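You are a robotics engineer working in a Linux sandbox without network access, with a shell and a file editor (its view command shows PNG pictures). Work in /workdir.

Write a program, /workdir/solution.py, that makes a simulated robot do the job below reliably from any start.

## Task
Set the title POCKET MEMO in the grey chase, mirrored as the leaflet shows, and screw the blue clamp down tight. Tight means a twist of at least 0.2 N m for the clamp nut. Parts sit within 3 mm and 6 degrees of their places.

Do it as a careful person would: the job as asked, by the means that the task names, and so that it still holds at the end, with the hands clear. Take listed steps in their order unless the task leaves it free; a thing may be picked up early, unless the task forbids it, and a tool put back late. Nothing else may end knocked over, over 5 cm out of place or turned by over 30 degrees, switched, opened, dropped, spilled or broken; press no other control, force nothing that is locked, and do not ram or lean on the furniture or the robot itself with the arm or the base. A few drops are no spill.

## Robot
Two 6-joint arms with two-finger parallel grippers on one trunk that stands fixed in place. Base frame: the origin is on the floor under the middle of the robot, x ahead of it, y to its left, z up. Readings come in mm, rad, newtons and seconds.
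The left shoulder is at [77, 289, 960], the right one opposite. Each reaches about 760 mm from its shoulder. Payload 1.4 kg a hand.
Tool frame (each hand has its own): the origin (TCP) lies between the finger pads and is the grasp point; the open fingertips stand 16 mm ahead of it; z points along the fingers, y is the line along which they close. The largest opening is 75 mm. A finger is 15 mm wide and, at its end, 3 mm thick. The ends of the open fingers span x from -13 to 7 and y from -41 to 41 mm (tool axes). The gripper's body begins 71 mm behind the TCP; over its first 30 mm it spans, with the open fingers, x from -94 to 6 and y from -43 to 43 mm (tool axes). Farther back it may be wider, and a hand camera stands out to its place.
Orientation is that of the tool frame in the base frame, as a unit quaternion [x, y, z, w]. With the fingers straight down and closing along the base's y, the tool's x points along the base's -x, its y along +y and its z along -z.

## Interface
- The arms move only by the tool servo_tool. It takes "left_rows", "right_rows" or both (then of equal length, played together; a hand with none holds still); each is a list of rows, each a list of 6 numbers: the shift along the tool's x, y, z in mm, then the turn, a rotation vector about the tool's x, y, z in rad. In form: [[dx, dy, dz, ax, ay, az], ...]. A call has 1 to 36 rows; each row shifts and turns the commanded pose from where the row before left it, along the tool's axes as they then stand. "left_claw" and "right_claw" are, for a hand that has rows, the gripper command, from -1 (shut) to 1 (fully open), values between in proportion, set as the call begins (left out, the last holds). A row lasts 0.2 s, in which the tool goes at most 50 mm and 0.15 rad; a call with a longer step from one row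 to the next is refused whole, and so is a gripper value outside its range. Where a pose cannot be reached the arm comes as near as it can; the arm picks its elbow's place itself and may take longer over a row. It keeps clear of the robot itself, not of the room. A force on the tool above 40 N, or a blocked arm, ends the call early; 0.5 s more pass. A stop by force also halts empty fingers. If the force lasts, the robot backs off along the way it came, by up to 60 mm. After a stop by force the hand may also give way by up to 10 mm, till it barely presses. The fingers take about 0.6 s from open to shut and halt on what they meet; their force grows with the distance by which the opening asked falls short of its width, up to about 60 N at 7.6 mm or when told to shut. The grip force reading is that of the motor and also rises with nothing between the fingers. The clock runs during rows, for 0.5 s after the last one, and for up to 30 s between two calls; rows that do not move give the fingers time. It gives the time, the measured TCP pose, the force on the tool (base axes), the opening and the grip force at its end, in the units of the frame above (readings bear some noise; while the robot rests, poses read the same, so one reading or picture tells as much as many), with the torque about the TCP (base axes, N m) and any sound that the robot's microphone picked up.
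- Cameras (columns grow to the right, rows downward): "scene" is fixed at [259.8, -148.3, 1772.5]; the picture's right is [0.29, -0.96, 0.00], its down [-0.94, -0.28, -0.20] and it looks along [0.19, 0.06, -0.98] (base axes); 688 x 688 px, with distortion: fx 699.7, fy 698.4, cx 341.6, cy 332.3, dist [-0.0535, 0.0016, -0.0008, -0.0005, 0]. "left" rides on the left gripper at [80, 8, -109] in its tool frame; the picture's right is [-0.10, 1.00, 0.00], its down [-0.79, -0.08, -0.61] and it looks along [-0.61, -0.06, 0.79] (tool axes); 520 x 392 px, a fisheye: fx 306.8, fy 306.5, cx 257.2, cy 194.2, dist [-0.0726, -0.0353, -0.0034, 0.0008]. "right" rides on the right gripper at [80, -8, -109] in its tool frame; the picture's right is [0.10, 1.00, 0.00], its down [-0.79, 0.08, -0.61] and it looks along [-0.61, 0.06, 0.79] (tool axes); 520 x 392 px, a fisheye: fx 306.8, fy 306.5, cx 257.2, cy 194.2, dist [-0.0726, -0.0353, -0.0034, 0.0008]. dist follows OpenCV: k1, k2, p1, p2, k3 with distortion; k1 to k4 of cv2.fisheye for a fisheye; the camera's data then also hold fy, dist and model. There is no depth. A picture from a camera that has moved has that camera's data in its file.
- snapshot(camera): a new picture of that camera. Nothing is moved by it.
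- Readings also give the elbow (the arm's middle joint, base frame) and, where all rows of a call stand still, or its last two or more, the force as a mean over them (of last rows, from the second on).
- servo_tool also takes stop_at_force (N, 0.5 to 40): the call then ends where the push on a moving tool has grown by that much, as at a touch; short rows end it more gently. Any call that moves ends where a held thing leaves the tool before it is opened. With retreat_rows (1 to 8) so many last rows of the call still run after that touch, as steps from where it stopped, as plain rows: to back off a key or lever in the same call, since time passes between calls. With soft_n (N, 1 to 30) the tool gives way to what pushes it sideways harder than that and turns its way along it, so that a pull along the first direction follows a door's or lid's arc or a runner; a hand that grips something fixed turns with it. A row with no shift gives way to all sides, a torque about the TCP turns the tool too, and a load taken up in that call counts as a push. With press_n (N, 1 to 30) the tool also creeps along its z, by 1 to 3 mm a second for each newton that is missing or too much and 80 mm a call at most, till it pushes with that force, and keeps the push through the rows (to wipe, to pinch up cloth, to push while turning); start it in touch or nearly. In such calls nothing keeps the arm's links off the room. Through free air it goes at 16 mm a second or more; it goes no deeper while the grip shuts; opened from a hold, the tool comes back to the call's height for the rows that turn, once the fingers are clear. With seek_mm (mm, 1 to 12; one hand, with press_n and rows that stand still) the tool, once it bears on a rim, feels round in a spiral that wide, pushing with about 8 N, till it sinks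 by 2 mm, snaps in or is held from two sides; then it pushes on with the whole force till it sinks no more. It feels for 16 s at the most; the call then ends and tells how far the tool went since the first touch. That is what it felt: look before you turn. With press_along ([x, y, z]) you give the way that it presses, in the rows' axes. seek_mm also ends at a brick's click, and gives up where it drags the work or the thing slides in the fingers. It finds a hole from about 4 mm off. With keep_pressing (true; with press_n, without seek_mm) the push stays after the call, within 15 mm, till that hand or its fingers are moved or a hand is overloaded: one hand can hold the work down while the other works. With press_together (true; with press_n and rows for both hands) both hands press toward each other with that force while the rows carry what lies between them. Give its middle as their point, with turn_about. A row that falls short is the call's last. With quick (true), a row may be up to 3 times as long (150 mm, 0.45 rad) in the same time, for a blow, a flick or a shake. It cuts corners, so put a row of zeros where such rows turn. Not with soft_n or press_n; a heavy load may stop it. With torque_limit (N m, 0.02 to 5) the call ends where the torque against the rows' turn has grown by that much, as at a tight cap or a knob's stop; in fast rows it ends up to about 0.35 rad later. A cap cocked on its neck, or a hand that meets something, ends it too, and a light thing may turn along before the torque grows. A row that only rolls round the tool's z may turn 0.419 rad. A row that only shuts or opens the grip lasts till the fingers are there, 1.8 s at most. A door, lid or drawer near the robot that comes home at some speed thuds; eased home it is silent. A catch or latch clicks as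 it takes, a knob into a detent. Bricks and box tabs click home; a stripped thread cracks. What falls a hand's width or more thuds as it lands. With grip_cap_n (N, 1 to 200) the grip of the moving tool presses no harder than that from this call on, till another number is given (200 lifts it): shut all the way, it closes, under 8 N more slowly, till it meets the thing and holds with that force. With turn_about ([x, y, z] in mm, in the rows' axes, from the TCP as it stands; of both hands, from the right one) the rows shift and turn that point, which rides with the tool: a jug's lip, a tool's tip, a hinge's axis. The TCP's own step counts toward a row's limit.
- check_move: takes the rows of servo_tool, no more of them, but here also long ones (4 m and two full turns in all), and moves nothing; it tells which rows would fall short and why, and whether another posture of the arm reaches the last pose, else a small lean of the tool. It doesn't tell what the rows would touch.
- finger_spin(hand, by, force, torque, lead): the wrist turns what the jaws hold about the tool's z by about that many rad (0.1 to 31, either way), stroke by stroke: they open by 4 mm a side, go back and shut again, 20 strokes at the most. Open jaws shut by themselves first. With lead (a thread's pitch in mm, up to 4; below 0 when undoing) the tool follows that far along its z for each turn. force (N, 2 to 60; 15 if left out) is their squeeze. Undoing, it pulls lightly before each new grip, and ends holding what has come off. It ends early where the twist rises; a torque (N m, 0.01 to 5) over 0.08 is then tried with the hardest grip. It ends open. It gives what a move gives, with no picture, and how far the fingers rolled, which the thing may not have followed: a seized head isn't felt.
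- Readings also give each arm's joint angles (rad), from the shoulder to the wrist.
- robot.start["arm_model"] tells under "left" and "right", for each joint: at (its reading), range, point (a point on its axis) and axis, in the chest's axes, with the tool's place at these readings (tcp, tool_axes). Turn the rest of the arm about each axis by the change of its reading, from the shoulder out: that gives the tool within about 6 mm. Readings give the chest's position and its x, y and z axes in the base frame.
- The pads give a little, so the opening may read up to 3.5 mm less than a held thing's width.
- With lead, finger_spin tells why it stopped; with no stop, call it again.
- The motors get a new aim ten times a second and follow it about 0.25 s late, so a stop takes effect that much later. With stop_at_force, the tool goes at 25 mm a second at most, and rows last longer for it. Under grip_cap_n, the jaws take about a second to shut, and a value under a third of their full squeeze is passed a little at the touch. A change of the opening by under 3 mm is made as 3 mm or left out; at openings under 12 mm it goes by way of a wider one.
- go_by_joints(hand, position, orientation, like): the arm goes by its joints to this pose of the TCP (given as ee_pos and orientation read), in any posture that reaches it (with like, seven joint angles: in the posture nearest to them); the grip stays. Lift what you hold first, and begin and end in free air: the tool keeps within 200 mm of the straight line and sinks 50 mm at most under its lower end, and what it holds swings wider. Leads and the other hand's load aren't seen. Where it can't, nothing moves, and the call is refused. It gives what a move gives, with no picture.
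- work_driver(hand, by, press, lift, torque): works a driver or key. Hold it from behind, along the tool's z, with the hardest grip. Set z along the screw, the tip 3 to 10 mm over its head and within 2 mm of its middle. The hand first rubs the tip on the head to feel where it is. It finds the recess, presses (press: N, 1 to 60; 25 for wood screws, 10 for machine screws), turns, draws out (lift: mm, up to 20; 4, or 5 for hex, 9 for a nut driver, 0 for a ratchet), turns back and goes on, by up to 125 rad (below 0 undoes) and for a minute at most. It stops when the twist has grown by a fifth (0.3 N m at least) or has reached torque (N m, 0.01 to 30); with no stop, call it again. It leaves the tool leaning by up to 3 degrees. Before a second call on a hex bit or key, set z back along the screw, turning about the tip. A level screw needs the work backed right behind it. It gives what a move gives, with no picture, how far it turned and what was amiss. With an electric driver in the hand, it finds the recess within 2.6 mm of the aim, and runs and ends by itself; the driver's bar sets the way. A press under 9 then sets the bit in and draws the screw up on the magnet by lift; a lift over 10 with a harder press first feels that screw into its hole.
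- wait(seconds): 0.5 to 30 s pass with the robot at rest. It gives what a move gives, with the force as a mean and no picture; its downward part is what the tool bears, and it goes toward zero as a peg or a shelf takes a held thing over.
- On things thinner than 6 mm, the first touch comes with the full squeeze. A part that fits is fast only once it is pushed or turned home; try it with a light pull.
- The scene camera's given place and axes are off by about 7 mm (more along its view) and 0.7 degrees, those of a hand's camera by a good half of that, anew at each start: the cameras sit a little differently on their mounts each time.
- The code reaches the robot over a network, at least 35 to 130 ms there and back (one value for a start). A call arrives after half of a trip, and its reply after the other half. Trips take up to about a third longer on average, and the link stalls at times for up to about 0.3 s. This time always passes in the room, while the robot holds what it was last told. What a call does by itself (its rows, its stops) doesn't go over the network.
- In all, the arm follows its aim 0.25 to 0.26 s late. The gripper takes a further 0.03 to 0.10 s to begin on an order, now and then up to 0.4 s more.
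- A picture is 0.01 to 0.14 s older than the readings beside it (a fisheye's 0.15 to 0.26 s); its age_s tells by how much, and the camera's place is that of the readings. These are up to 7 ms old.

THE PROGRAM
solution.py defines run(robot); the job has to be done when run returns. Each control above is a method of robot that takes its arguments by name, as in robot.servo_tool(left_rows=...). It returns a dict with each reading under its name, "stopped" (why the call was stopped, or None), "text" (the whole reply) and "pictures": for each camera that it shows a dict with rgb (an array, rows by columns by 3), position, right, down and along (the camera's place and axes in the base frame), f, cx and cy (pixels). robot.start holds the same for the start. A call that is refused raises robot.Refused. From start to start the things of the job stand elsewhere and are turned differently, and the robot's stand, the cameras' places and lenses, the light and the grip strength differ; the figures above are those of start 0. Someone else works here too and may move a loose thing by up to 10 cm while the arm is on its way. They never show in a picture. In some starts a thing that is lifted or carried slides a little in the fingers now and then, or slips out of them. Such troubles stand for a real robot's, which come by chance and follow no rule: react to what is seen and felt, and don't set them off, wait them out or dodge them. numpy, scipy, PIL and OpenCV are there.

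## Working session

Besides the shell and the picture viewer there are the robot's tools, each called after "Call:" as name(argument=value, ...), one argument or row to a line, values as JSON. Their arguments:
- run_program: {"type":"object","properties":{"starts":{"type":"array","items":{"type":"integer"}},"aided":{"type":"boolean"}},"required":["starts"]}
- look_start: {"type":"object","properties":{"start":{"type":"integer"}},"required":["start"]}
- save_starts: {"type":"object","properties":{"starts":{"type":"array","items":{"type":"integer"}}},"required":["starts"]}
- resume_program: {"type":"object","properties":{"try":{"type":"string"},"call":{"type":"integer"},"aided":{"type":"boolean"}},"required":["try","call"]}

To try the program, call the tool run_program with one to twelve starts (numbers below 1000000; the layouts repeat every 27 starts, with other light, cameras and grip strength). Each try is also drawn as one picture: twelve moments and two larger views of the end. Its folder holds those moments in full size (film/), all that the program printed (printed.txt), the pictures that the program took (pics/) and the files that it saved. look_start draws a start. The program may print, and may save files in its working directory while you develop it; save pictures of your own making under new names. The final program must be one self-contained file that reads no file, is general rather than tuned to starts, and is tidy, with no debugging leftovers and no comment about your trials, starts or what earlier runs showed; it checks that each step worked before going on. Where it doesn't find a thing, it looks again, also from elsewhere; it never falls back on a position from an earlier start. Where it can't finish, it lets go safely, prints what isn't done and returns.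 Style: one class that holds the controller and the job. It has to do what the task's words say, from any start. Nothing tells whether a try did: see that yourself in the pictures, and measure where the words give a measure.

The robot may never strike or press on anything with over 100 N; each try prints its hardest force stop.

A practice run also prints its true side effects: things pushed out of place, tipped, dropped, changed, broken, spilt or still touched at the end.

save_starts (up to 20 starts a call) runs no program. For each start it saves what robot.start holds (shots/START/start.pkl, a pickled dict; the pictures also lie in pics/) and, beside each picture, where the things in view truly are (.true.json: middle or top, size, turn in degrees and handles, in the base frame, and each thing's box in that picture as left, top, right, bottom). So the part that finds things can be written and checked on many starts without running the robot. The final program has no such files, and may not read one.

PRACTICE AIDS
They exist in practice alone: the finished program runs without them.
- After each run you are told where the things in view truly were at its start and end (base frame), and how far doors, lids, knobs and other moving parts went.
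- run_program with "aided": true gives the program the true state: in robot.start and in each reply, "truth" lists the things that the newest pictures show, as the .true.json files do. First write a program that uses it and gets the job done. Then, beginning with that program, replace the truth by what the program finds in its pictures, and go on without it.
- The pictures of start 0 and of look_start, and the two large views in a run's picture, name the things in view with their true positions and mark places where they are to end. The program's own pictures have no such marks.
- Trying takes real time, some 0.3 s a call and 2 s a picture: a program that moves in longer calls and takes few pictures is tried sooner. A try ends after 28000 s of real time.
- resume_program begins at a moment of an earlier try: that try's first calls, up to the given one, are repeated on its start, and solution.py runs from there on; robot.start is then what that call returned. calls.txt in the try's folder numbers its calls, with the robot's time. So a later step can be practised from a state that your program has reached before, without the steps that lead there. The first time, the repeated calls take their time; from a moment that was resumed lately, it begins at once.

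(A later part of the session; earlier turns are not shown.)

View /workdir/runs/038_start245/film.png

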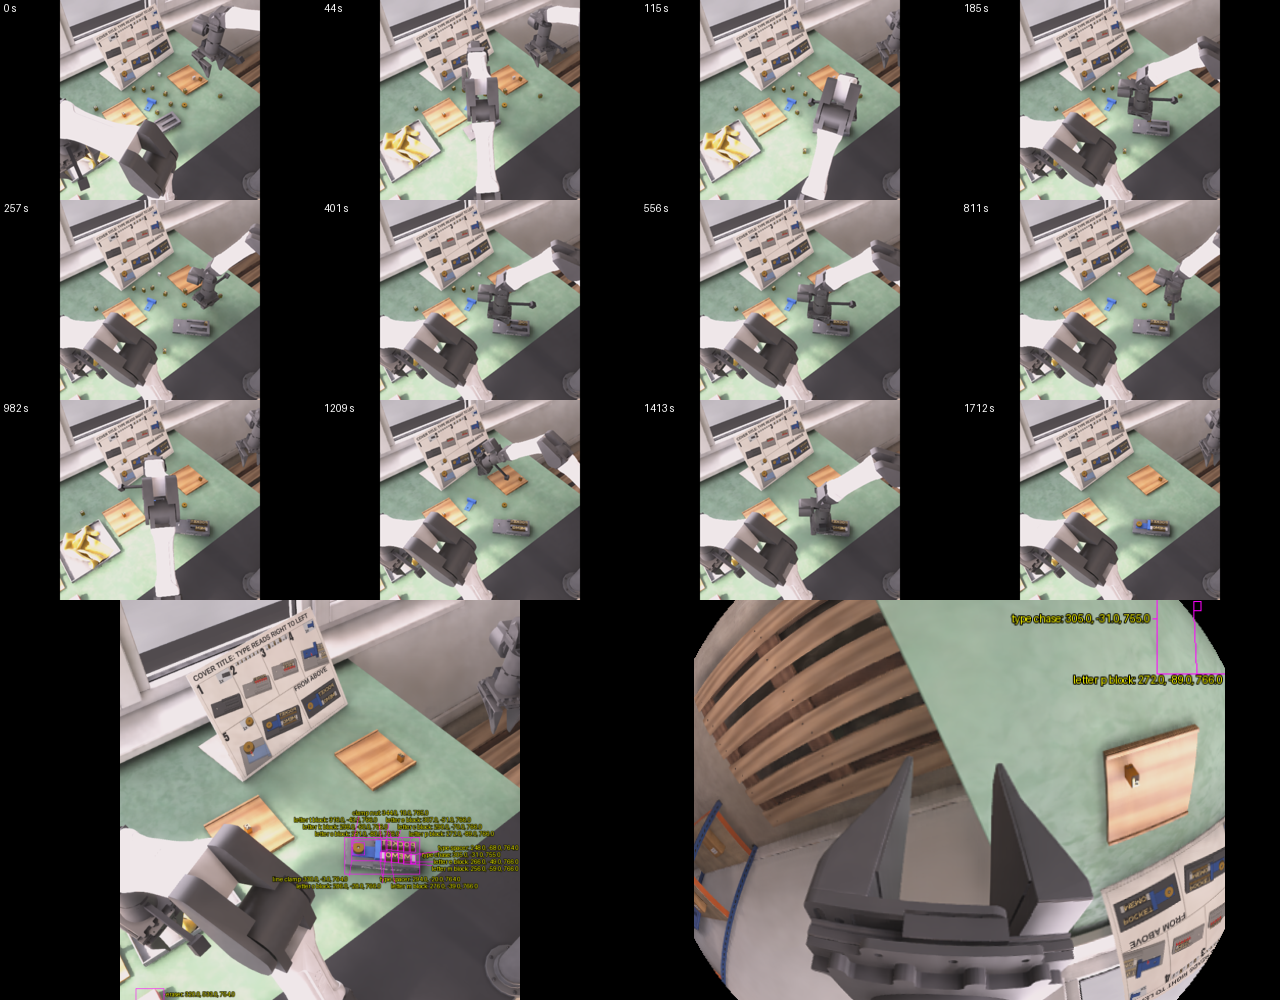

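```bash
ls /workdir/runs/038_start245 /workdir/runs/038_start245/film; tail -5 /workdir/runs/038_start245/calls.txt; ls /workdir/runs/038_start245/pics | tail -3; df -h /workdir | tail -1
```

```text
/workdir/runs/038_start245:
calls.txt
film
film.png
pics
printed.txt
solution.py

/workdir/runs/038_start245/film:
00_0s.png
01_44s.png
02_115s.png
03_185s.png
04_257s.png
05_401s.png
06_556s.png
07_811s.png
08_982s.png
09_1209s.png
10_1413s.png
11_1712s.png
1077 1706.7 s wait
1078 1706.8 s snapshot
1079 1707.8 s go_by_joints
1080 1708.8 s go_by_joints
1081 1712.5 s servo_tool
995_right.png
998_right.json
998_right.png
/dev/vda        252G   18G   64G  22% /
```

```bash
cd /workdir/dev; cat > last.py <<'E'
import sys,glob,os,cv2,numpy as np
ims=[]
for d in sorted(glob.glob('/workdir/runs/%s_*'%sys.argv[1])):
    f=max(glob.glob(d+'/pics/*.png'),key=lambda f:int(os.path.basename(f).split('_')[0]))
    im=cv2.resize(cv2.imread(f)[40:290,130:390],None,fx=2,fy=2,interpolation=cv2.INTER_CUBIC);cv2.putText(im,d.split('_')[-1],(5,20),0,.7,(255,255,255),2);ims.append(im)
ims+=[0*ims[0]]*(-len(ims)%3)
cv2.imwrite('/workdir/v/r.png',np.vstack([np.hstack(ims[i:i+3]) for i in range(0,len(ims),3)]))
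E
python3 last.py 038
```

```text
(no output)
```

View /workdir/v/r.png

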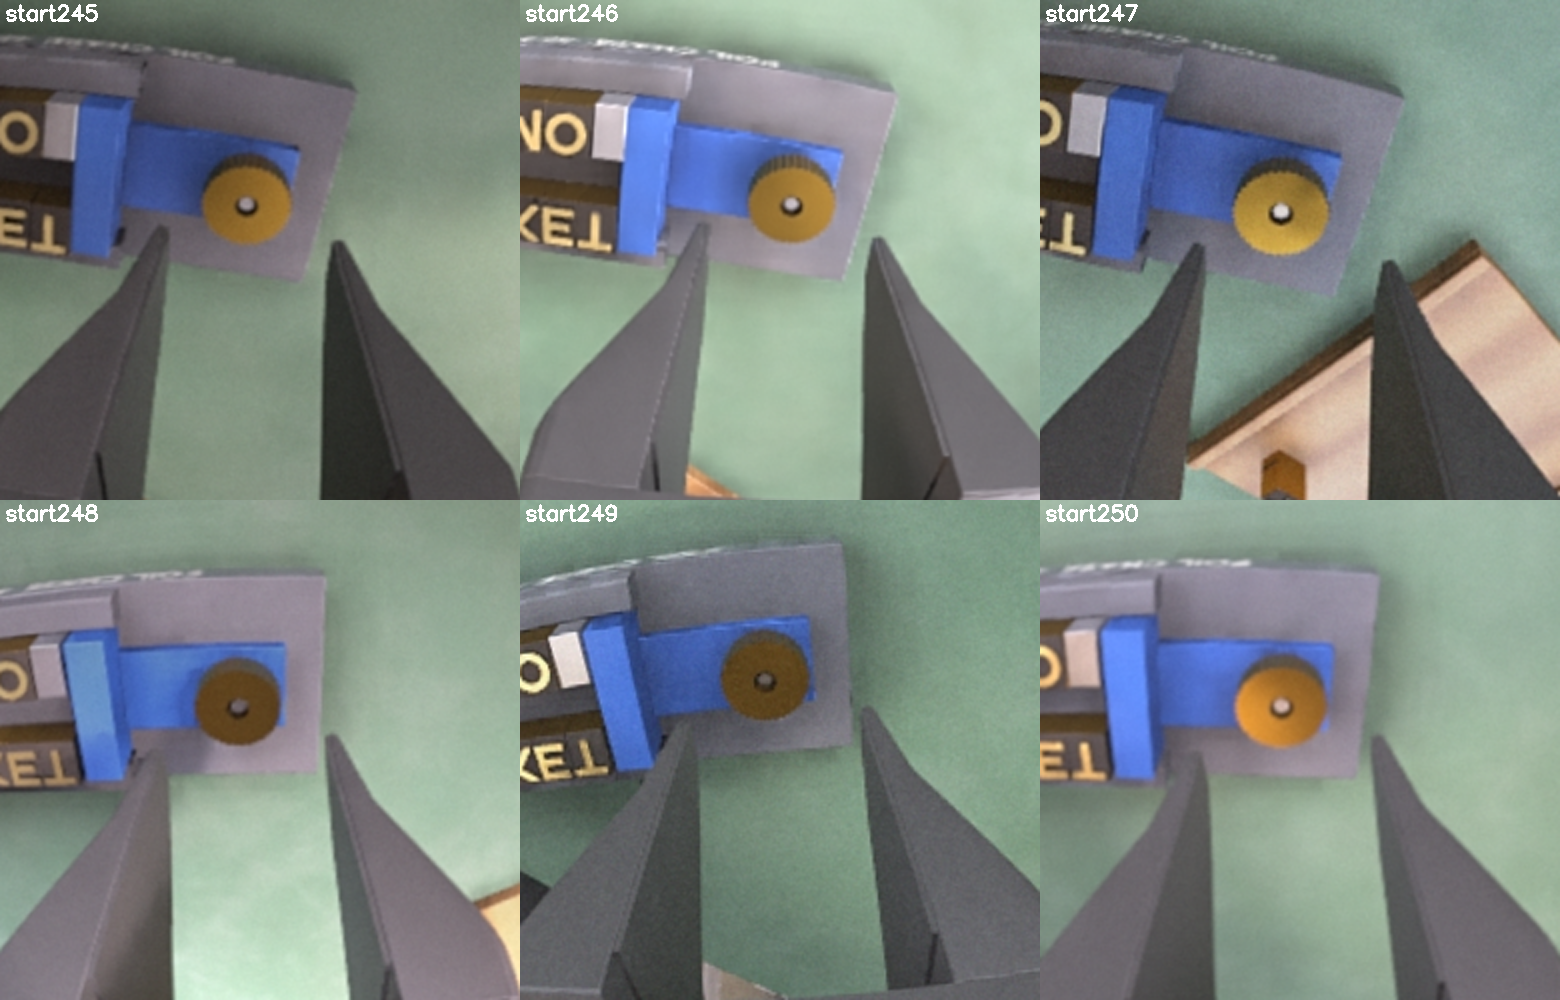

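Call:
run_program(
  starts=[251,252,253,254,255,256],
)

```text
start 251: the program ran to its end; ended at 1746 s after 1067 calls; force stops 0; side effects: none; picture: runs/039_start251/film.png
truly, at the start (base frame, mm): type chase middle [467.0, 33.0, 755.0], turned -83.0 degrees; letter p block middle [382.0, -221.0, 752.0], turned 51.0 degrees; letter o block middle [618.0, -217.0, 752.0], turned -26.0 degrees; letter c block middle [611.0, 43.0, 752.0], turned 166.0 degrees; letter k block middle [575.0, 226.0, 760.0], turned -175.0 degrees; letter e block middle [568.0, 25.0, 752.0], turned -94.0 degrees; letter t block middle [323.0, 108.0, 752.0], turned 134.0 degrees; type spacer middle [607.0, -106.0, 750.0], turned -63.0 degrees; letter m block middle [576.0, 58.0, 752.0], turned 40.0 degrees; letter e block middle [459.0, -352.0, 752.0], turned 157.0 degrees; letter m block middle [628.0, -34.0, 752.0], turned 59.0 degrees; letter o block middle [359.0, -71.0, 752.0], turned -166.0 degrees; type spacer middle [387.0, -120.0, 750.0], turned 165.0 degrees; line clamp middle [294.0, -23.0, 750.0], turned 29.0 degrees; clamp nut middle [578.0, -296.0, 746.0], turned -152.0 degrees; eraser middle [270.0, 583.0, 754.0], turned -90.0 degrees
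truly, at the end (base frame, mm): type chase middle [303.0, -28.0, 755.0], turned -133.0 degrees; letter p block middle [270.0, -86.0, 766.0], turned -133.0 degrees; letter o block middle [285.0, -25.0, 766.0], turned -134.0 degrees; letter c block middle [289.0, -67.0, 766.0], turned -133.0 degrees; letter k block middle [298.0, -57.0, 766.0], turned -133.0 degrees; letter e block middle [265.0, -46.0, 766.0], turned -134.0 degrees; letter t block middle [315.0, -39.0, 766.0], turned -133.0 degrees; type spacer middle [293.0, -17.0, 764.0], turned 46.0 degrees; letter m block middle [255.0, -56.0, 766.0], turned -134.0 degrees; letter e block middle [306.0, -48.0, 766.0], turned -133.0 degrees; letter m block middle [274.0, -36.0, 766.0], turned -134.0 degrees; letter o block middle [279.0, -76.0, 766.0], turned -133.0 degrees; type spacer middle [246.0, -65.0, 764.0], turned -133.0 degrees; line clamp middle [330.0, 0.0, 764.0], turned -133.0 degrees; clamp nut middle [342.0, 13.0, 765.0], turned -86.0 degrees; paste cloth middle [450.0, 453.0, 760.0], its own corners [[384.0, 474.0, 745.0], [372.0, 359.0, 745.0], [479.0, 369.0, 746.0], [527.0, 489.0, 747.0]], 40% lying open
Looking again: the C is not where it was
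Looking again: stopped in row 8 (right hand): the held thing left the tool; the commanded pose is now the measured one
The title is set and the clamp is tight.

start 252: the program ran to its end; ended at 1545 s after 971 calls; force stops 0; side effects: none; picture: runs/039_start252/film.png
truly, at the start (base frame, mm): type chase middle [435.0, -62.0, 755.0], turned -1.0 degrees; letter p block middle [685.0, 56.0, 752.0], turned 121.0 degrees; letter o block middle [560.0, 54.0, 760.0], turned 143.0 degrees; letter c block middle [499.0, -378.0, 752.0], turned 131.0 degrees; letter k block middle [331.0, 86.0, 752.0], turned -55.0 degrees; letter e block middle [606.0, 167.0, 760.0], turned -102.0 degrees; letter t block middle [516.0, -129.0, 752.0], turned -132.0 degrees; type spacer middle [665.0, -167.0, 750.0], turned -172.0 degrees; letter m block middle [370.0, -183.0, 752.0], turned -4.0 degrees; letter e block middle [422.0, -174.0, 752.0], turned 112.0 degrees; letter m block middle [614.0, -97.0, 752.0], turned -152.0 degrees; letter o block middle [401.0, 42.0, 752.0], turned 163.0 degrees; type spacer middle [591.0, -223.0, 758.0], turned 26.0 degrees; line clamp middle [593.0, -25.0, 750.0], turned 118.0 degrees; clamp nut middle [545.0, -286.0, 754.0], turned 155.0 degrees; eraser middle [320.0, 483.0, 754.0], turned -90.0 degrees
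truly, at the end (base frame, mm): type chase middle [321.0, -64.0, 755.0], turned -137.0 degrees; letter p block middle [284.0, -120.0, 766.0], turned -137.0 degrees; letter o block middle [302.0, -60.0, 766.0], turned -137.0 degrees; letter c block middle [304.0, -102.0, 766.0], turned -137.0 degrees; letter k block middle [313.0, -93.0, 766.0], turned -137.0 degrees; letter e block middle [281.0, -79.0, 766.0], turned -137.0 degrees; letter t block middle [331.0, -76.0, 766.0], turned -137.0 degrees; type spacer middle [311.0, -52.0, 764.0], turned -137.0 degrees; letter m block middle [271.0, -89.0, 766.0], turned -137.0 degrees; letter e block middle [322.0, -84.0, 766.0], turned -138.0 degrees; letter m block middle [291.0, -70.0, 766.0], turned -137.0 degrees; letter o block middle [294.0, -111.0, 766.0], turned -137.0 degrees; type spacer middle [262.0, -97.0, 764.0], turned 43.0 degrees; line clamp middle [350.0, -38.0, 764.0], turned -137.0 degrees; clamp nut middle [362.0, -26.0, 765.0], turned 112.0 degrees; paste cloth middle [500.0, 353.0, 760.0], its own corners [[434.0, 374.0, 745.0], [422.0, 259.0, 745.0], [529.0, 269.0, 746.0], [577.0, 389.0, 747.0]], 40% lying open
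Looking again: the chase is not where it was
Looking again: the fingers have missed the nut
The title is set and the clamp is tight.

start 253: the program ran to its end; ended at 1456 s after 878 calls; force stops 0; side effects: none; picture: runs/039_start253/film.png
truly, at the start (base frame, mm): type chase middle [408.0, -54.0, 755.0], turned 152.0 degrees; letter p block middle [566.0, 63.0, 752.0], turned 86.0 degrees; letter o block middle [541.0, -1.0, 752.0], turned -144.0 degrees; letter c block middle [560.0, -354.0, 752.0], turned 114.0 degrees; letter k block middle [590.0, -14.0, 752.0], turned -55.0 degrees; letter e block middle [532.0, -107.0, 752.0], turned -43.0 degrees; letter t block middle [607.0, 62.0, 752.0], turned 91.0 degrees; type spacer middle [281.0, 201.0, 750.0], turned -108.0 degrees; letter m block middle [597.0, 136.0, 752.0], turned 154.0 degrees; letter e block middle [551.0, -297.0, 760.0], turned -116.0 degrees; letter m block middle [350.0, -206.0, 752.0], turned 179.0 degrees; letter o block middle [377.0, 157.0, 748.0], turned 76.0 degrees; type spacer middle [403.0, -352.0, 750.0], turned 22.0 degrees; line clamp middle [589.0, -86.0, 750.0], turned 105.0 degrees; clamp nut middle [413.0, 65.0, 746.0], turned 144.0 degrees; paste cloth middle [450.0, 403.0, 760.0], its own corners [[384.0, 424.0, 745.0], [372.0, 309.0, 745.0], [479.0, 319.0, 746.0], [527.0, 439.0, 747.0]], 40% lying open
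truly, at the end (base frame, mm): type chase middle [360.0, -94.0, 755.0], turned -145.0 degrees; letter p block middle [316.0, -144.0, 766.0], turned -145.0 degrees; letter o block middle [327.0, -136.0, 766.0], turned -145.0 degrees; letter c block middle [338.0, -129.0, 766.0], turned -145.0 degrees; letter k block middle [349.0, -121.0, 766.0], turned -145.0 degrees; letter e block middle [359.0, -114.0, 766.0], turned -145.0 degrees; letter t block middle [369.0, -107.0, 766.0], turned -145.0 degrees; type spacer middle [352.0, -80.0, 764.0], turned -145.0 degrees; letter m block middle [330.0, -96.0, 766.0], turned -145.0 degrees; letter e block middle [319.0, -104.0, 766.0], turned -145.0 degrees; letter m block middle [307.0, -111.0, 766.0], turned -145.0 degrees; letter o block middle [342.0, -87.0, 766.0], turned -145.0 degrees; type spacer middle [297.0, -119.0, 764.0], turned 35.0 degrees; line clamp middle [392.0, -71.0, 764.0], turned -145.0 degrees; clamp nut middle [407.0, -61.0, 765.0], turned -133.0 degrees; paste cloth middle [450.0, 403.0, 760.0], its own corners [[384.0, 424.0, 745.0], [372.0, 309.0, 745.0], [479.0, 319.0, 746.0], [527.0, 439.0, 747.0]], 40% lying open
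The title is set and the clamp is tight.

start 254: the program ran to its end; ended at 1846 s after 1137 calls; force stops 0; side effects: none; picture: runs/039_start254/film.png
truly, at the start (base frame, mm): type chase middle [457.0, -21.0, 755.0], turned -96.0 degrees; letter p block middle [602.0, -148.0, 752.0], turned 110.0 degrees; letter o block middle [340.0, -211.0, 752.0], turned 52.0 degrees; letter c block middle [504.0, -158.0, 760.0], turned -113.0 degrees; letter k block middle [540.0, 44.0, 752.0], turned -46.0 degrees; letter e block middle [376.0, 164.0, 752.0], turned -38.0 degrees; letter t block middle [579.0, -79.0, 752.0], turned -128.0 degrees; type spacer middle [560.0, -11.0, 750.0], turned 55.0 degrees; letter m block middle [441.0, 150.0, 760.0], turned -16.0 degrees; letter e block middle [488.0, 114.0, 760.0], turned -96.0 degrees; letter m block middle [526.0, -53.0, 752.0], turned 0.0 degrees; letter o block middle [601.0, -4.0, 752.0], turned -57.0 degrees; type spacer middle [425.0, 108.0, 758.0], turned 74.0 degrees; line clamp middle [334.0, -49.0, 750.0], turned -97.0 degrees; clamp nut middle [379.0, -126.0, 746.0], turned 21.0 degrees; letter f block middle [447.0, -268.0, 760.0], turned -90.0 degrees
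truly, at the end (base frame, mm): type chase middle [340.0, 70.0, 755.0], turned 141.0 degrees; letter p block middle [280.0, 99.0, 766.0], turned 141.0 degrees; letter o block middle [290.0, 91.0, 766.0], turned 141.0 degrees; letter c block middle [301.0, 82.0, 766.0], turned 141.0 degrees; letter k block middle [311.0, 74.0, 766.0], turned 141.0 degrees; letter e block middle [320.0, 107.0, 766.0], turned 141.0 degrees; letter t block middle [330.0, 58.0, 766.0], turned 141.0 degrees; type spacer middle [351.0, 82.0, 764.0], turned -39.0 degrees; letter m block middle [309.0, 116.0, 766.0], turned 141.0 degrees; letter e block middle [321.0, 66.0, 766.0], turned 141.0 degrees; letter m block middle [330.0, 98.0, 766.0], turned 141.0 degrees; letter o block middle [342.0, 89.0, 766.0], turned 141.0 degrees; type spacer middle [299.0, 124.0, 764.0], turned 141.0 degrees; line clamp middle [371.0, 45.0, 764.0], turned 141.0 degrees; clamp nut middle [384.0, 34.0, 765.0], turned -5.0 degrees; paste cloth middle [450.0, 403.0, 760.0], its own corners [[384.0, 424.0, 745.0], [372.0, 309.0, 745.0], [479.0, 319.0, 746.0], [527.0, 439.0, 747.0]], 40% lying open
Looking again: stopped in row 7 (left hand): the held thing left the tool; the commanded pose is now the measured one
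Looking again: the clamp is not where it was
Looking again: stopped in row 8 (left hand): the held thing left the tool; the commanded pose is now the measured one
The title is set and the clamp is tight.

start 255: the program ran to its end; ended at 1248 s after 792 calls; force stops 0; side effects: none; picture: runs/039_start255/film.png
truly, at the start (base frame, mm): type chase middle [480.0, 91.0, 755.0], turned -92.0 degrees; letter p block middle [411.0, 80.0, 752.0], turned 142.0 degrees; letter o block middle [324.0, -100.0, 752.0], turned -160.0 degrees; letter c block middle [438.0, 218.0, 760.0], turned 148.0 degrees; letter k block middle [602.0, 272.0, 752.0], turned -173.0 degrees; letter e block middle [348.0, 146.0, 752.0], turned -34.0 degrees; letter t block middle [598.0, 148.0, 752.0], turned -84.0 degrees; type spacer middle [364.0, 338.0, 750.0], turned -24.0 degrees; letter m block middle [614.0, 212.0, 752.0], turned -63.0 degrees; letter e block middle [356.0, -22.0, 752.0], turned 79.0 degrees; letter m block middle [285.0, 72.0, 752.0], turned 45.0 degrees; letter o block middle [522.0, 188.0, 747.0], turned -6.0 degrees; type spacer middle [346.0, 40.0, 750.0], turned 69.0 degrees; line clamp middle [585.0, 72.0, 750.0], turned 115.0 degrees; clamp nut middle [457.0, -35.0, 751.0], turned -50.0 degrees; letter f block middle [447.0, -168.0, 760.0], turned -90.0 degrees
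truly, at the end (base frame, mm): type chase middle [399.0, 156.0, 755.0], turned 157.0 degrees; letter p block middle [333.0, 167.0, 766.0], turned 157.0 degrees; letter o block middle [345.0, 162.0, 766.0], turned 157.0 degrees; letter c block middle [357.0, 157.0, 766.0], turned 157.0 degrees; letter k block middle [370.0, 152.0, 766.0], turned 157.0 degrees; letter e block middle [381.0, 147.0, 766.0], turned 157.0 degrees; letter t block middle [392.0, 142.0, 766.0], turned 157.0 degrees; type spacer middle [344.0, 197.0, 764.0], turned -23.0 degrees; letter m block middle [381.0, 180.0, 766.0], turned 157.0 degrees; letter e block middle [368.0, 186.0, 766.0], turned 157.0 degrees; letter m block middle [356.0, 191.0, 766.0], turned 157.0 degrees; letter o block middle [395.0, 175.0, 766.0], turned 157.0 degrees; type spacer middle [406.0, 170.0, 764.0], turned 157.0 degrees; line clamp middle [435.0, 141.0, 764.0], turned 157.0 degrees; clamp nut middle [451.0, 134.0, 765.0], turned -106.0 degrees; paste cloth middle [450.0, 503.0, 760.0], its own corners [[384.0, 524.0, 745.0], [372.0, 409.0, 745.0], [479.0, 419.0, 746.0], [527.0, 539.0, 747.0]], 40% lying open
The title is set and the clamp is tight.

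start 256: the program ran to its end; ended at 1432 s after 897 calls; force stops 0; side effects: none; picture: runs/039_start256/film.png
truly, at the start (base frame, mm): type chase middle [515.0, 76.0, 755.0], turned -90.0 degrees; letter p block middle [362.0, 129.0, 752.0], turned -35.0 degrees; letter o block middle [663.0, -43.0, 752.0], turned 168.0 degrees; letter c block middle [446.0, 180.0, 752.0], turned -53.0 degrees; letter k block middle [631.0, 253.0, 752.0], turned 159.0 degrees; letter e block middle [584.0, 105.0, 752.0], turned -24.0 degrees; letter t block middle [632.0, 144.0, 752.0], turned 173.0 degrees; type spacer middle [698.0, 275.0, 750.0], turned 47.0 degrees; letter m block middle [567.0, 262.0, 760.0], turned 145.0 degrees; letter e block middle [409.0, -222.0, 752.0], turned 7.0 degrees; letter m block middle [429.0, 94.0, 752.0], turned 72.0 degrees; letter o block middle [581.0, 143.0, 752.0], turned 99.0 degrees; type spacer middle [513.0, -237.0, 750.0], turned 96.0 degrees; line clamp middle [638.0, 32.0, 750.0], turned 132.0 degrees; clamp nut middle [368.0, -8.0, 746.0], turned -8.0 degrees; eraser middle [320.0, 633.0, 754.0], turned -90.0 degrees
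truly, at the end (base frame, mm): type chase middle [333.0, -135.0, 755.0], turned -150.0 degrees; letter p block middle [284.0, -181.0, 766.0], turned -150.0 degrees; letter o block middle [315.0, -127.0, 766.0], turned -150.0 degrees; letter c block middle [307.0, -168.0, 766.0], turned -150.0 degrees; letter k block middle [318.0, -161.0, 766.0], turned -150.0 degrees; letter e block middle [290.0, -141.0, 766.0], turned -150.0 degrees; letter t block middle [340.0, -149.0, 766.0], turned -150.0 degrees; type spacer middle [325.0, -121.0, 764.0], turned 30.0 degrees; letter m block middle [302.0, -134.0, 766.0], turned -150.0 degrees; letter e block middle [329.0, -155.0, 766.0], turned -150.0 degrees; letter m block middle [278.0, -148.0, 766.0], turned -150.0 degrees; letter o block middle [296.0, -175.0, 766.0], turned -150.0 degrees; type spacer middle [267.0, -154.0, 764.0], turned -150.0 degrees; line clamp middle [366.0, -116.0, 764.0], turned -150.0 degrees; clamp nut middle [381.0, -107.0, 765.0], turned 56.0 degrees; paste cloth middle [500.0, 503.0, 760.0], its own corners [[434.0, 524.0, 745.0], [422.0, 409.0, 745.0], [529.0, 419.0, 746.0], [577.0, 539.0, 747.0]], 40% lying open
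The title is set and the clamp is tight.
```

Call:
run_program(
  starts=[257,258,259,260,261,262],
)

```text
start 257: the program ran to its end; ended at 1464 s after 1091 calls; force stops 0; side effects: none; picture: runs/040_start257/film.png
truly, at the start (base frame, mm): type chase middle [462.0, -72.0, 755.0], turned -105.0 degrees; letter p block middle [380.0, -115.0, 752.0], turned 74.0 degrees; letter o block middle [639.0, -135.0, 752.0], turned -101.0 degrees; letter c block middle [307.0, -149.0, 752.0], turned -137.0 degrees; letter k block middle [462.0, 65.0, 752.0], turned 53.0 degrees; letter e block middle [288.0, 59.0, 752.0], turned 112.0 degrees; letter t block middle [409.0, 111.0, 752.0], turned -137.0 degrees; type spacer middle [619.0, 204.0, 758.0], turned -5.0 degrees; letter m block middle [578.0, -154.0, 752.0], turned -137.0 degrees; letter e block middle [351.0, -192.0, 752.0], turned 23.0 degrees; letter m block middle [632.0, -198.0, 752.0], turned 88.0 degrees; letter o block middle [512.0, 90.0, 760.0], turned -107.0 degrees; type spacer middle [402.0, 54.0, 750.0], turned -24.0 degrees; line clamp middle [580.0, -20.0, 750.0], turned 6.0 degrees; clamp nut middle [570.0, -81.0, 746.0], turned -46.0 degrees; letter f block middle [447.0, -318.0, 760.0], turned -90.0 degrees
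truly, at the end (base frame, mm): type chase middle [308.0, -31.0, 755.0], turned -133.0 degrees; letter p block middle [275.0, -89.0, 766.0], turned -133.0 degrees; type spacer middle [630.0, 203.0, 758.0], turned -43.0 degrees; line clamp middle [580.0, -20.0, 750.0], turned 6.0 degrees; clamp nut middle [570.0, -81.0, 746.0], turned -46.0 degrees; paste cloth middle [450.0, 353.0, 760.0], its own corners [[384.0, 374.0, 745.0], [372.0, 259.0, 745.0], [479.0, 269.0, 746.0], [527.0, 389.0, 747.0]], 40% lying open; drip tray middle [445.0, 351.0, 749.0], turned -90.0 degrees; letter f block middle [447.0, -318.0, 760.0], turned -90.0 degrees; type board middle [495.0, -270.0, 746.0], turned -90.0 degrees; paste caddy middle [450.0, 650.0, 757.0], turned -90.0 degrees; letter r block middle [574.0, 135.0, 760.0], turned -90.0 degrees; type board middle [575.0, 135.0, 746.0], turned -90.0 degrees
Looking again: no spacer is in sight
Looking again: an arm has not followed its way
Looking again: an arm has not followed its way
Looking again: an arm has not followed its way
Looking again: an arm has not followed its way
Looking again: an arm has not followed its way
Looking again: an arm has not followed its way
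Looking again: an arm has not followed its way
Looking again: an arm has not followed its way
Looking again: an arm has not followed its way
Looking again: an arm has not followed its way
Looking again: an arm has not followed its way
Looking again: an arm has not followed its way
Looking again: an arm has not followed its way
Looking again: an arm has not followed its way
Looking again: an arm has not followed its way
Looking again: an arm has not followed its way
Looking again: an arm has not followed its way
Looking again: an arm has not followed its way
Looking again: an arm has not followed its way
Looking again: an arm has not followed its way
Looking again: an arm has not followed its way
Looking again: an arm has not followed its way
Looking again: an arm has not followed its way
Looking again: an arm has not followed its way
Looking again: an arm has not followed its way
Looking again: an arm has not followed its way
Looking again: an arm has not followed its way
Looking again: an arm has not followed its way
Looking again: an arm has not followed its way
Not done: setting the spacer, setting the clamp, setting the nut, tightening the nut

start 258: the program ran to its end; ended at 1691 s after 1065 calls; force stops 0; side effects: none; picture: runs/040_start258/film.png
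truly, at the start (base frame, mm): type chase middle [465.0, -33.0, 755.0], turned -93.0 degrees; letter p block middle [348.0, 47.0, 752.0], turned 57.0 degrees; letter o block middle [564.0, 77.0, 752.0], turned -13.0 degrees; letter c block middle [588.0, -114.0, 752.0], turned -65.0 degrees; letter k block middle [610.0, 68.0, 752.0], turned 143.0 degrees; letter e block middle [535.0, -82.0, 752.0], turned 179.0 degrees; letter t block middle [460.0, 273.0, 748.0], turned 8.0 degrees; type spacer middle [642.0, -56.0, 750.0], turned 31.0 degrees; letter m block middle [328.0, 208.0, 752.0], turned -71.0 degrees; letter e block middle [475.0, -258.0, 760.0], turned -50.0 degrees; letter m block middle [311.0, -89.0, 752.0], turned 143.0 degrees; letter o block middle [360.0, 135.0, 752.0], turned -154.0 degrees; type spacer middle [381.0, -27.0, 750.0], turned 36.0 degrees; line clamp middle [564.0, -23.0, 750.0], turned -171.0 degrees; clamp nut middle [556.0, -214.0, 746.0], turned 157.0 degrees; type board middle [417.0, -244.0, 746.0], turned -74.0 degrees
truly, at the end (base frame, mm): type chase middle [371.0, -117.0, 755.0], turned -161.0 degrees; letter p block middle [315.0, -153.0, 766.0], turned -161.0 degrees; letter o block middle [356.0, -105.0, 766.0], turned -161.0 degrees; letter c block middle [340.0, -144.0, 766.0], turned -161.0 degrees; letter k block middle [352.0, -140.0, 766.0], turned -161.0 degrees; letter e block middle [328.0, -115.0, 766.0], turned -161.0 degrees; letter t block middle [376.0, -132.0, 766.0], turned -161.0 degrees; type spacer middle [367.0, -101.0, 764.0], turned 20.0 degrees; letter m block middle [341.0, -110.0, 766.0], turned -161.0 degrees; letter e block middle [364.0, -135.0, 766.0], turned -161.0 degrees;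 letter m block middle [315.0, -119.0, 766.0], turned -161.0 degrees; letter o block middle [327.0, -148.0, 766.0], turned 19.0 degrees; type spacer middle [303.0, -123.0, 764.0], turned 19.0 degrees; line clamp middle [408.0, -104.0, 764.0], turned -161.0 degrees; clamp nut middle [424.0, -98.0, 765.0], turned 46.0 degrees; paste cloth middle [450.0, 403.0, 760.0], its own corners [[384.0, 424.0, 745.0], [372.0, 309.0, 745.0], [479.0, 319.0, 746.0], [527.0, 439.0, 747.0]], 40% lying open
Looking again: the block is not where it was
Looking again: stopped in row 8 (right hand): the held thing left the tool; the commanded pose is now the measured one
The title is set and the clamp is tight.

start 259: the program ran to its end; ended at 1795 s after 1185 calls; force stops 0; side effects: none; picture: runs/040_start259/film.png
truly, at the start (base frame, mm): type chase middle [423.0, -14.0, 755.0], turned -7.0 degrees; letter p block middle [455.0, -360.0, 760.0], turned -122.0 degrees; letter o block middle [573.0, -240.0, 752.0], turned -113.0 degrees; letter c block middle [576.0, -323.0, 752.0], turned 38.0 degrees; letter k block middle [592.0, -42.0, 752.0], turned -178.0 degrees; letter e block middle [620.0, 83.0, 752.0], turned 76.0 degrees; letter t block middle [429.0, 196.0, 760.0], turned 99.0 degrees; type spacer middle [406.0, -233.0, 758.0], turned -53.0 degrees; letter m block middle [388.0, -96.0, 752.0], turned -51.0 degrees; letter e block middle [667.0, -207.0, 752.0], turned 19.0 degrees; letter m block middle [335.0, -157.0, 752.0], turned 105.0 degrees; letter o block middle [646.0, -1.0, 752.0], turned 153.0 degrees; type spacer middle [538.0, -14.0, 750.0], turned -169.0 degrees; line clamp middle [452.0, -133.0, 750.0], turned -63.0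 degrees; clamp nut middle [524.0, -172.0, 746.0], turned 59.0 degrees; letter f block middle [402.0, -349.0, 760.0], turned -98.0 degrees
truly, at the end (base frame, mm): type chase middle [317.0, 63.0, 755.0], turned 138.0 degrees; letter p block middle [258.0, 95.0, 766.0], turned 137.0 degrees; letter o block middle [268.0, 86.0, 766.0], turned 137.0 degrees; letter c block middle [278.0, 77.0, 766.0], turned 137.0 degrees; letter k block middle [288.0, 68.0, 766.0], turned 137.0 degrees; letter e block middle [297.0, 60.0, 766.0], turned 137.0 degrees; letter t block middle [306.0, 51.0, 766.0], turned 137.0 degrees; type spacer middle [279.0, 119.0, 764.0], turned -42.0 degrees; letter m block middle [308.0, 92.0, 766.0], turned 138.0 degrees; letter e block middle [298.0, 101.0, 766.0], turned 138.0 degrees; letter m block middle [288.0, 111.0, 766.0], turned 138.0 degrees; letter o block middle [319.0, 82.0, 766.0], turned 138.0 degrees; type spacer middle [329.0, 74.0, 764.0], turned 137.0 degrees; line clamp middle [346.0, 36.0, 764.0], turned 138.0 degrees; clamp nut middle [359.0, 25.0, 765.0], turned 109.0 degrees; letter f block middle [402.0, -349.0, 760.0], turned -98.0 degrees
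Looking again: the fingers have missed the spacer
Looking again: the hand doesn't get to the spacer
The title is set and the clamp is tight.

start 260: the program ran to its end; ended at 1625 s after 1036 calls; force stops 0; side effects: none; picture: runs/040_start260/film.png
truly, at the start (base frame, mm): type chase middle [427.0, 24.0, 755.0], turned 121.0 degrees; letter p block middle [654.0, -155.0, 752.0], turned 2.0 degrees; letter o block middle [539.0, -266.0, 752.0], turned -81.0 degrees; letter c block middle [544.0, -115.0, 760.0], turned -92.0 degrees; letter k block middle [608.0, 146.0, 752.0], turned -59.0 degrees; letter e block middle [438.0, -150.0, 760.0], turned 173.0 degrees; letter t block middle [324.0, -90.0, 752.0], turned -43.0 degrees; type spacer middle [275.0, 177.0, 750.0], turned -164.0 degrees; letter m block middle [596.0, 182.0, 752.0], turned 5.0 degrees; letter e block middle [305.0, 121.0, 752.0], turned -2.0 degrees; letter m block middle [505.0, -94.0, 760.0], turned -134.0 degrees; letter o block middle [551.0, 128.0, 747.0], turned 115.0 degrees; type spacer middle [352.0, -145.0, 750.0], turned 81.0 degrees; line clamp middle [581.0, 70.0, 750.0], turned 125.0 degrees; clamp nut middle [589.0, -259.0, 746.0], turned -45.0 degrees; eraser middle [270.0, 583.0, 754.0], turned -90.0 degrees
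truly, at the end (base frame, mm): type chase middle [308.0, 32.0, 755.0], turned 145.0 degrees; letter p block middle [246.0, 57.0, 766.0], turned 145.0 degrees; letter o block middle [256.0, 49.0, 766.0], turned 145.0 degrees; letter c block middle [268.0, 42.0, 766.0], turned 145.0 degrees; letter k block middle [278.0, 34.0, 766.0], turned 145.0 degrees; letter e block middle [285.0, 68.0, 766.0], turned 145.0 degrees; letter t block middle [298.0, 20.0, 766.0], turned 145.0 degrees; type spacer middle [263.0, 83.0, 764.0], turned 145.0 degrees; letter m block middle [296.0, 60.0, 766.0], turned 145.0 degrees; letter e block middle [288.0, 27.0, 766.0], turned 145.0 degrees; letter m block middle [273.0, 76.0, 766.0], turned 145.0 degrees; letter o block middle [308.0, 51.0, 766.0], turned 145.0 degrees; type spacer middle [318.0, 45.0, 764.0], turned 145.0 degrees; line clamp middle [339.0, 10.0, 764.0], turned 145.0 degrees; clamp nut middle [354.0, 0.0, 765.0], turned 72.0 degrees; paste cloth middle [450.0, 453.0, 760.0], its own corners [[384.0, 474.0, 745.0], [372.0, 359.0, 745.0], [479.0, 369.0, 746.0], [527.0, 489.0, 747.0]], 40% lying open
Looking again: the spacer is not in its seat
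The title is set and the clamp is tight.

start 261: the program ran to its end; ended at 1852 s after 1213 calls; force stops 0; side effects: none; picture: runs/040_start261/film.png
truly, at the start (base frame, mm): type chase middle [468.0, -81.0, 755.0], turned -94.0 degrees; letter p block middle [637.0, 51.0, 752.0], turned -103.0 degrees; letter o block middle [498.0, -418.0, 752.0], turned -38.0 degrees; letter c block middle [367.0, 17.0, 752.0], turned -11.0 degrees; letter k block middle [560.0, 22.0, 752.0], turned 49.0 degrees; letter e block middle [370.0, -101.0, 752.0], turned 175.0 degrees; letter t block middle [376.0, 116.0, 752.0], turned 151.0 degrees; type spacer middle [514.0, -251.0, 758.0], turned 0.0 degrees; letter m block middle [316.0, 110.0, 752.0], turned 140.0 degrees; letter e block middle [399.0, -174.0, 752.0], turned -153.0 degrees; letter m block middle [344.0, -251.0, 752.0], turned 177.0 degrees; letter o block middle [389.0, -20.0, 752.0], turned 159.0 degrees; type spacer middle [324.0, -362.0, 750.0], turned -110.0 degrees; line clamp middle [580.0, -97.0, 750.0], turned -11.0 degrees; clamp nut middle [464.0, -256.0, 754.0], turned 176.0 degrees; letter f block middle [476.0, -334.0, 760.0], turned -90.0 degrees
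truly, at the end (base frame, mm): type chase middle [383.0, -106.0, 755.0], turned -149.0 degrees; letter p block middle [335.0, -153.0, 766.0], turned -149.0 degrees; letter o block middle [366.0, -99.0, 766.0], turned -149.0 degrees; letter c block middle [358.0, -139.0, 766.0], turned -150.0 degrees; letter k block middle [370.0, -133.0, 766.0], turned -150.0 degrees; letter e block middle [380.0, -127.0, 766.0], turned -150.0 degrees; letter t block middle [391.0, -120.0, 766.0], turned -150.0 degrees; type spacer middle [376.0, -92.0, 764.0], turned 31.0 degrees; letter m block middle [329.0, -120.0, 766.0], turned -149.0 degrees; letter e block middle [341.0, -113.0, 766.0], turned -149.0 degrees; letter m block middle [353.0, -106.0, 766.0], turned -149.0 degrees; letter o block middle [347.0, -146.0, 766.0], turned -149.0 degrees; type spacer middle [318.0, -127.0, 764.0], turned -149.0 degrees; line clamp middle [417.0, -86.0, 764.0], turned -149.0 degrees; clamp nut middle [432.0, -78.0, 765.0], turned -173.0 degrees; paste cloth middle [450.0, 353.0, 760.0], its own corners [[384.0, 374.0, 745.0], [372.0, 259.0, 745.0], [479.0, 269.0, 746.0], [527.0, 389.0, 747.0]], 40% lying open
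Looking again: stopped in row 8 (right hand): the held thing left the tool; the commanded pose is now the measured one
Looking again: stopped in row 15 (right hand): the held thing left the tool; the commanded pose is now the measured one
Looking again: stopped in row 13 (right hand): the held thing left the tool; the commanded pose is now the measured one
Looking again: stopped in row 8 (right hand): the held thing left the tool; the commanded pose is now the measured one
The title is set and the clamp is tight.

start 262: the program ran to its end; ended at 1473 s after 920 calls; force stops 0; side effects: none; picture: runs/040_start262/film.png
truly, at the start (base frame, mm): type chase middle [378.0, 57.0, 755.0], turned 138.0 degrees; letter p block middle [476.0, -63.0, 752.0], turned -131.0 degrees; letter o block middle [518.0, -221.0, 760.0], turned -112.0 degrees; letter c block middle [508.0, -23.0, 752.0], turned 62.0 degrees; letter k block middle [529.0, 238.0, 760.0], turned 87.0 degrees; letter e block middle [487.0, 126.0, 752.0], turned -175.0 degrees; letter t block middle [642.0, -22.0, 752.0], turned -26.0 degrees; type spacer middle [361.0, 224.0, 750.0], turned 8.0 degrees; letter m block middle [634.0, 162.0, 752.0], turned -8.0 degrees; letter e block middle [326.0, -71.0, 752.0], turned 118.0 degrees; letter m block middle [347.0, -163.0, 752.0], turned 55.0 degrees; letter o block middle [489.0, 34.0, 752.0], turned -74.0 degrees; type spacer middle [502.0, 78.0, 750.0], turned -76.0 degrees; line clamp middle [580.0, 63.0, 750.0], turned -53.0 degrees; clamp nut middle [594.0, -30.0, 746.0], turned 106.0 degrees; letter f block middle [424.0, -228.0, 760.0], turned -88.0 degrees
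truly, at the end (base frame, mm): type chase middle [378.0, 57.0, 755.0], turned 138.0 degrees; letter p block middle [319.0, 88.0, 766.0], turned 138.0 degrees; letter o block middle [329.0, 80.0, 766.0], turned 138.0 degrees; letter c block middle [339.0, 71.0, 766.0], turned 138.0 degrees; letter k block middle [349.0, 62.0, 766.0], turned 138.0 degrees; letter e block middle [359.0, 95.0, 766.0], turned 138.0 degrees; letter t block middle [367.0, 46.0, 766.0], turned 138.0 degrees; type spacer middle [339.0, 113.0, 764.0], turned -42.0 degrees; letter m block middle [370.0, 86.0, 766.0], turned 138.0 degrees; letter e block middle [358.0, 54.0, 766.0], turned 138.0 degrees; letter m block middle [349.0, 104.0, 766.0], turned 138.0 degrees; letter o block middle [381.0, 76.0, 766.0], turned 138.0 degrees; type spacer middle [389.0, 68.0, 764.0], turned -42.0 degrees; line clamp middle [407.0, 30.0, 764.0], turned 137.0 degrees; clamp nut middle [420.0, 19.0, 765.0], turned -38.0 degrees; paste cloth middle [450.0, 453.0, 760.0], its own corners [[384.0, 474.0, 745.0], [372.0, 359.0, 745.0], [479.0, 369.0, 746.0], [527.0, 489.0, 747.0]], 40% lying open
Looking again: the M is not where it was
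The title is set and the clamp is tight.
```

```bash
cd /workdir/runs/040_start257; cat printed.txt | head -5; awk '{print $4}' calls.txt | uniq -c | tail -5; grep -n "" calls.txt | sed -n '640,760p' | awk '{printf "%s %s %s; ", $1,$2,$4}'; ls pics | sort -n | tail -4
```

```text
Looking again: no spacer is in sight
Looking again: an arm has not followed its way
Looking again: an arm has not followed its way
Looking again: an arm has not followed its way
Looking again: an arm has not followed its way
      1 snapshot
      5 servo_tool
      1 wait
      1 snapshot
      1 servo_tool
640:640 890.8 snapshot; 641:641 890.9 snapshot; 642:642 892.8 servo_tool; 643:643 893.9 wait; 644:644 895.0 wait; 645:645 895.1 snapshot; 646:646 895.2 snapshot; 647:647 896.9 servo_tool; 648:648 897.9 wait; 649:649 899.0 wait; 650:650 899.1 snapshot; 651:651 899.2 snapshot; 652:652 900.9 servo_tool; 653:653 902.0 wait; 654:654 902.0 snapshot; 655:655 902.1 snapshot; 656:656 904.0 servo_tool; 657:657 905.1 wait; 658:658 906.2 wait; 659:659 906.2 snapshot; 660:660 906.3 snapshot; 661:661 910.0 servo_tool; 662:662 911.1 wait; 663:663 911.2 snapshot; 664:664 911.3 snapshot; 665:665 944.0 servo_tool; 666:666 950.6 servo_tool; 667:667 951.4 go_by_joints; 668:668 952.5 wait; 669:669 952.6 snapshot; 670:670 954.6 servo_tool; 671:671 955.7 wait; 672:672 955.8 snapshot; 673:673 957.8 servo_tool; 674:674 959.6 servo_tool; 675:675 960.7 wait; 676:676 960.8 snapshot; 677:677 962.8 servo_tool; 678:678 964.8 servo_tool; 679:679 965.9 wait; 680:680 965.9 snapshot; 681:681 967.0 servo_tool; 682:682 969.1 servo_tool; 683:683 970.2 wait; 684:684 970.3 snapshot; 685:685 978.5 servo_tool; 686:686 979.5 servo_tool; 687:687 980.3 go_by_joints; 688:688 981.4 wait; 689:689 981.5 snapshot; 690:690 982.9 servo_tool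; 691:691 983.7 go_by_joints; 692:692 984.5 go_by_joints; 693:693 985.3 go_by_joints; 694:694 986.1 go_by_joints; 695:695 988.3 servo_tool; 696:696 989.8 servo_tool; 697:697 990.6 go_by_joints; 698:698 991.7 wait; 699:699 991.8 snapshot; 700:700 993.4 servo_tool; 701:701 994.2 go_by_joints; 702:702 995.0 go_by_joints; 703:703 995.8 go_by_joints; 704:704 996.5 go_by_joints; 705:705 998.7 servo_tool; 706:706 1000.3 servo_tool; 707:707 1001.1 go_by_joints; 708:708 1002.2 wait; 709:709 1002.3 snapshot; 710:710 1003.9 servo_tool; 711:711 1004.7 go_by_joints; 712:712 1005.5 go_by_joints; 713:713 1006.3 go_by_joints; 714:714 1007.0 go_by_joints; 715:715 1009.3 servo_tool; 716:716 1011.0 servo_tool; 717:717 1011.7 go_by_joints; 718:718 1012.8 wait; 719:719 1012.9 snapshot; 720:720 1014.3 servo_tool; 721:721 1015.1 go_by_joints; 722:722 1015.9 go_by_joints; 723:723 1016.7 go_by_joints; 724:724 1017.5 go_by_joints; 725:725 1019.7 servo_tool; 726:726 1021.3 servo_tool; 727:727 1022.1 go_by_joints; 728:728 1023.1 wait; 729:729 1023.2 snapshot; 730:730 1024.6 servo_tool; 731:731 1025.4 go_by_joints; 732:732 1026.2 go_by_joints; 733:733 1027.1 go_by_joints; 734:734 1027.9 go_by_joints; 735:735 1030.1 servo_tool; 736:736 1037.9 servo_tool; 737:737 1038.8 go_by_joints; 738:738 1039.9 wait; 739:739 1040.0 snapshot; 740:740 1042.4 servo_tool; 741:741 1044.0 servo_tool; 742:742 1045.1 servo_tool; 743:743 1046.1 servo_tool; 744:744 1048.3 servo_tool; 745:745 1049.3 wait; 746:746 1049.4 snapshot; 747:747 1052.9 servo_tool; 748:748 1056.5 servo_tool; 749:749 1057.3 go_by_joints; 750:750 1058.4 wait; 751:751 1058.5 snapshot; 752:752 1061.2 servo_tool; 753:753 1061.9 go_by_joints; 754:754 1063.0 wait; 755:755 1063.1 snapshot; 756:756 1067.0 servo_tool; 757:757 1067.8 go_by_joints; 758:758 1068.8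 wait; 759:759 1068.9 snapshot; 760:760 1072.6 servo_tool; 1144_left.json
1144_left.png
1151_left.json
1151_left.png
```

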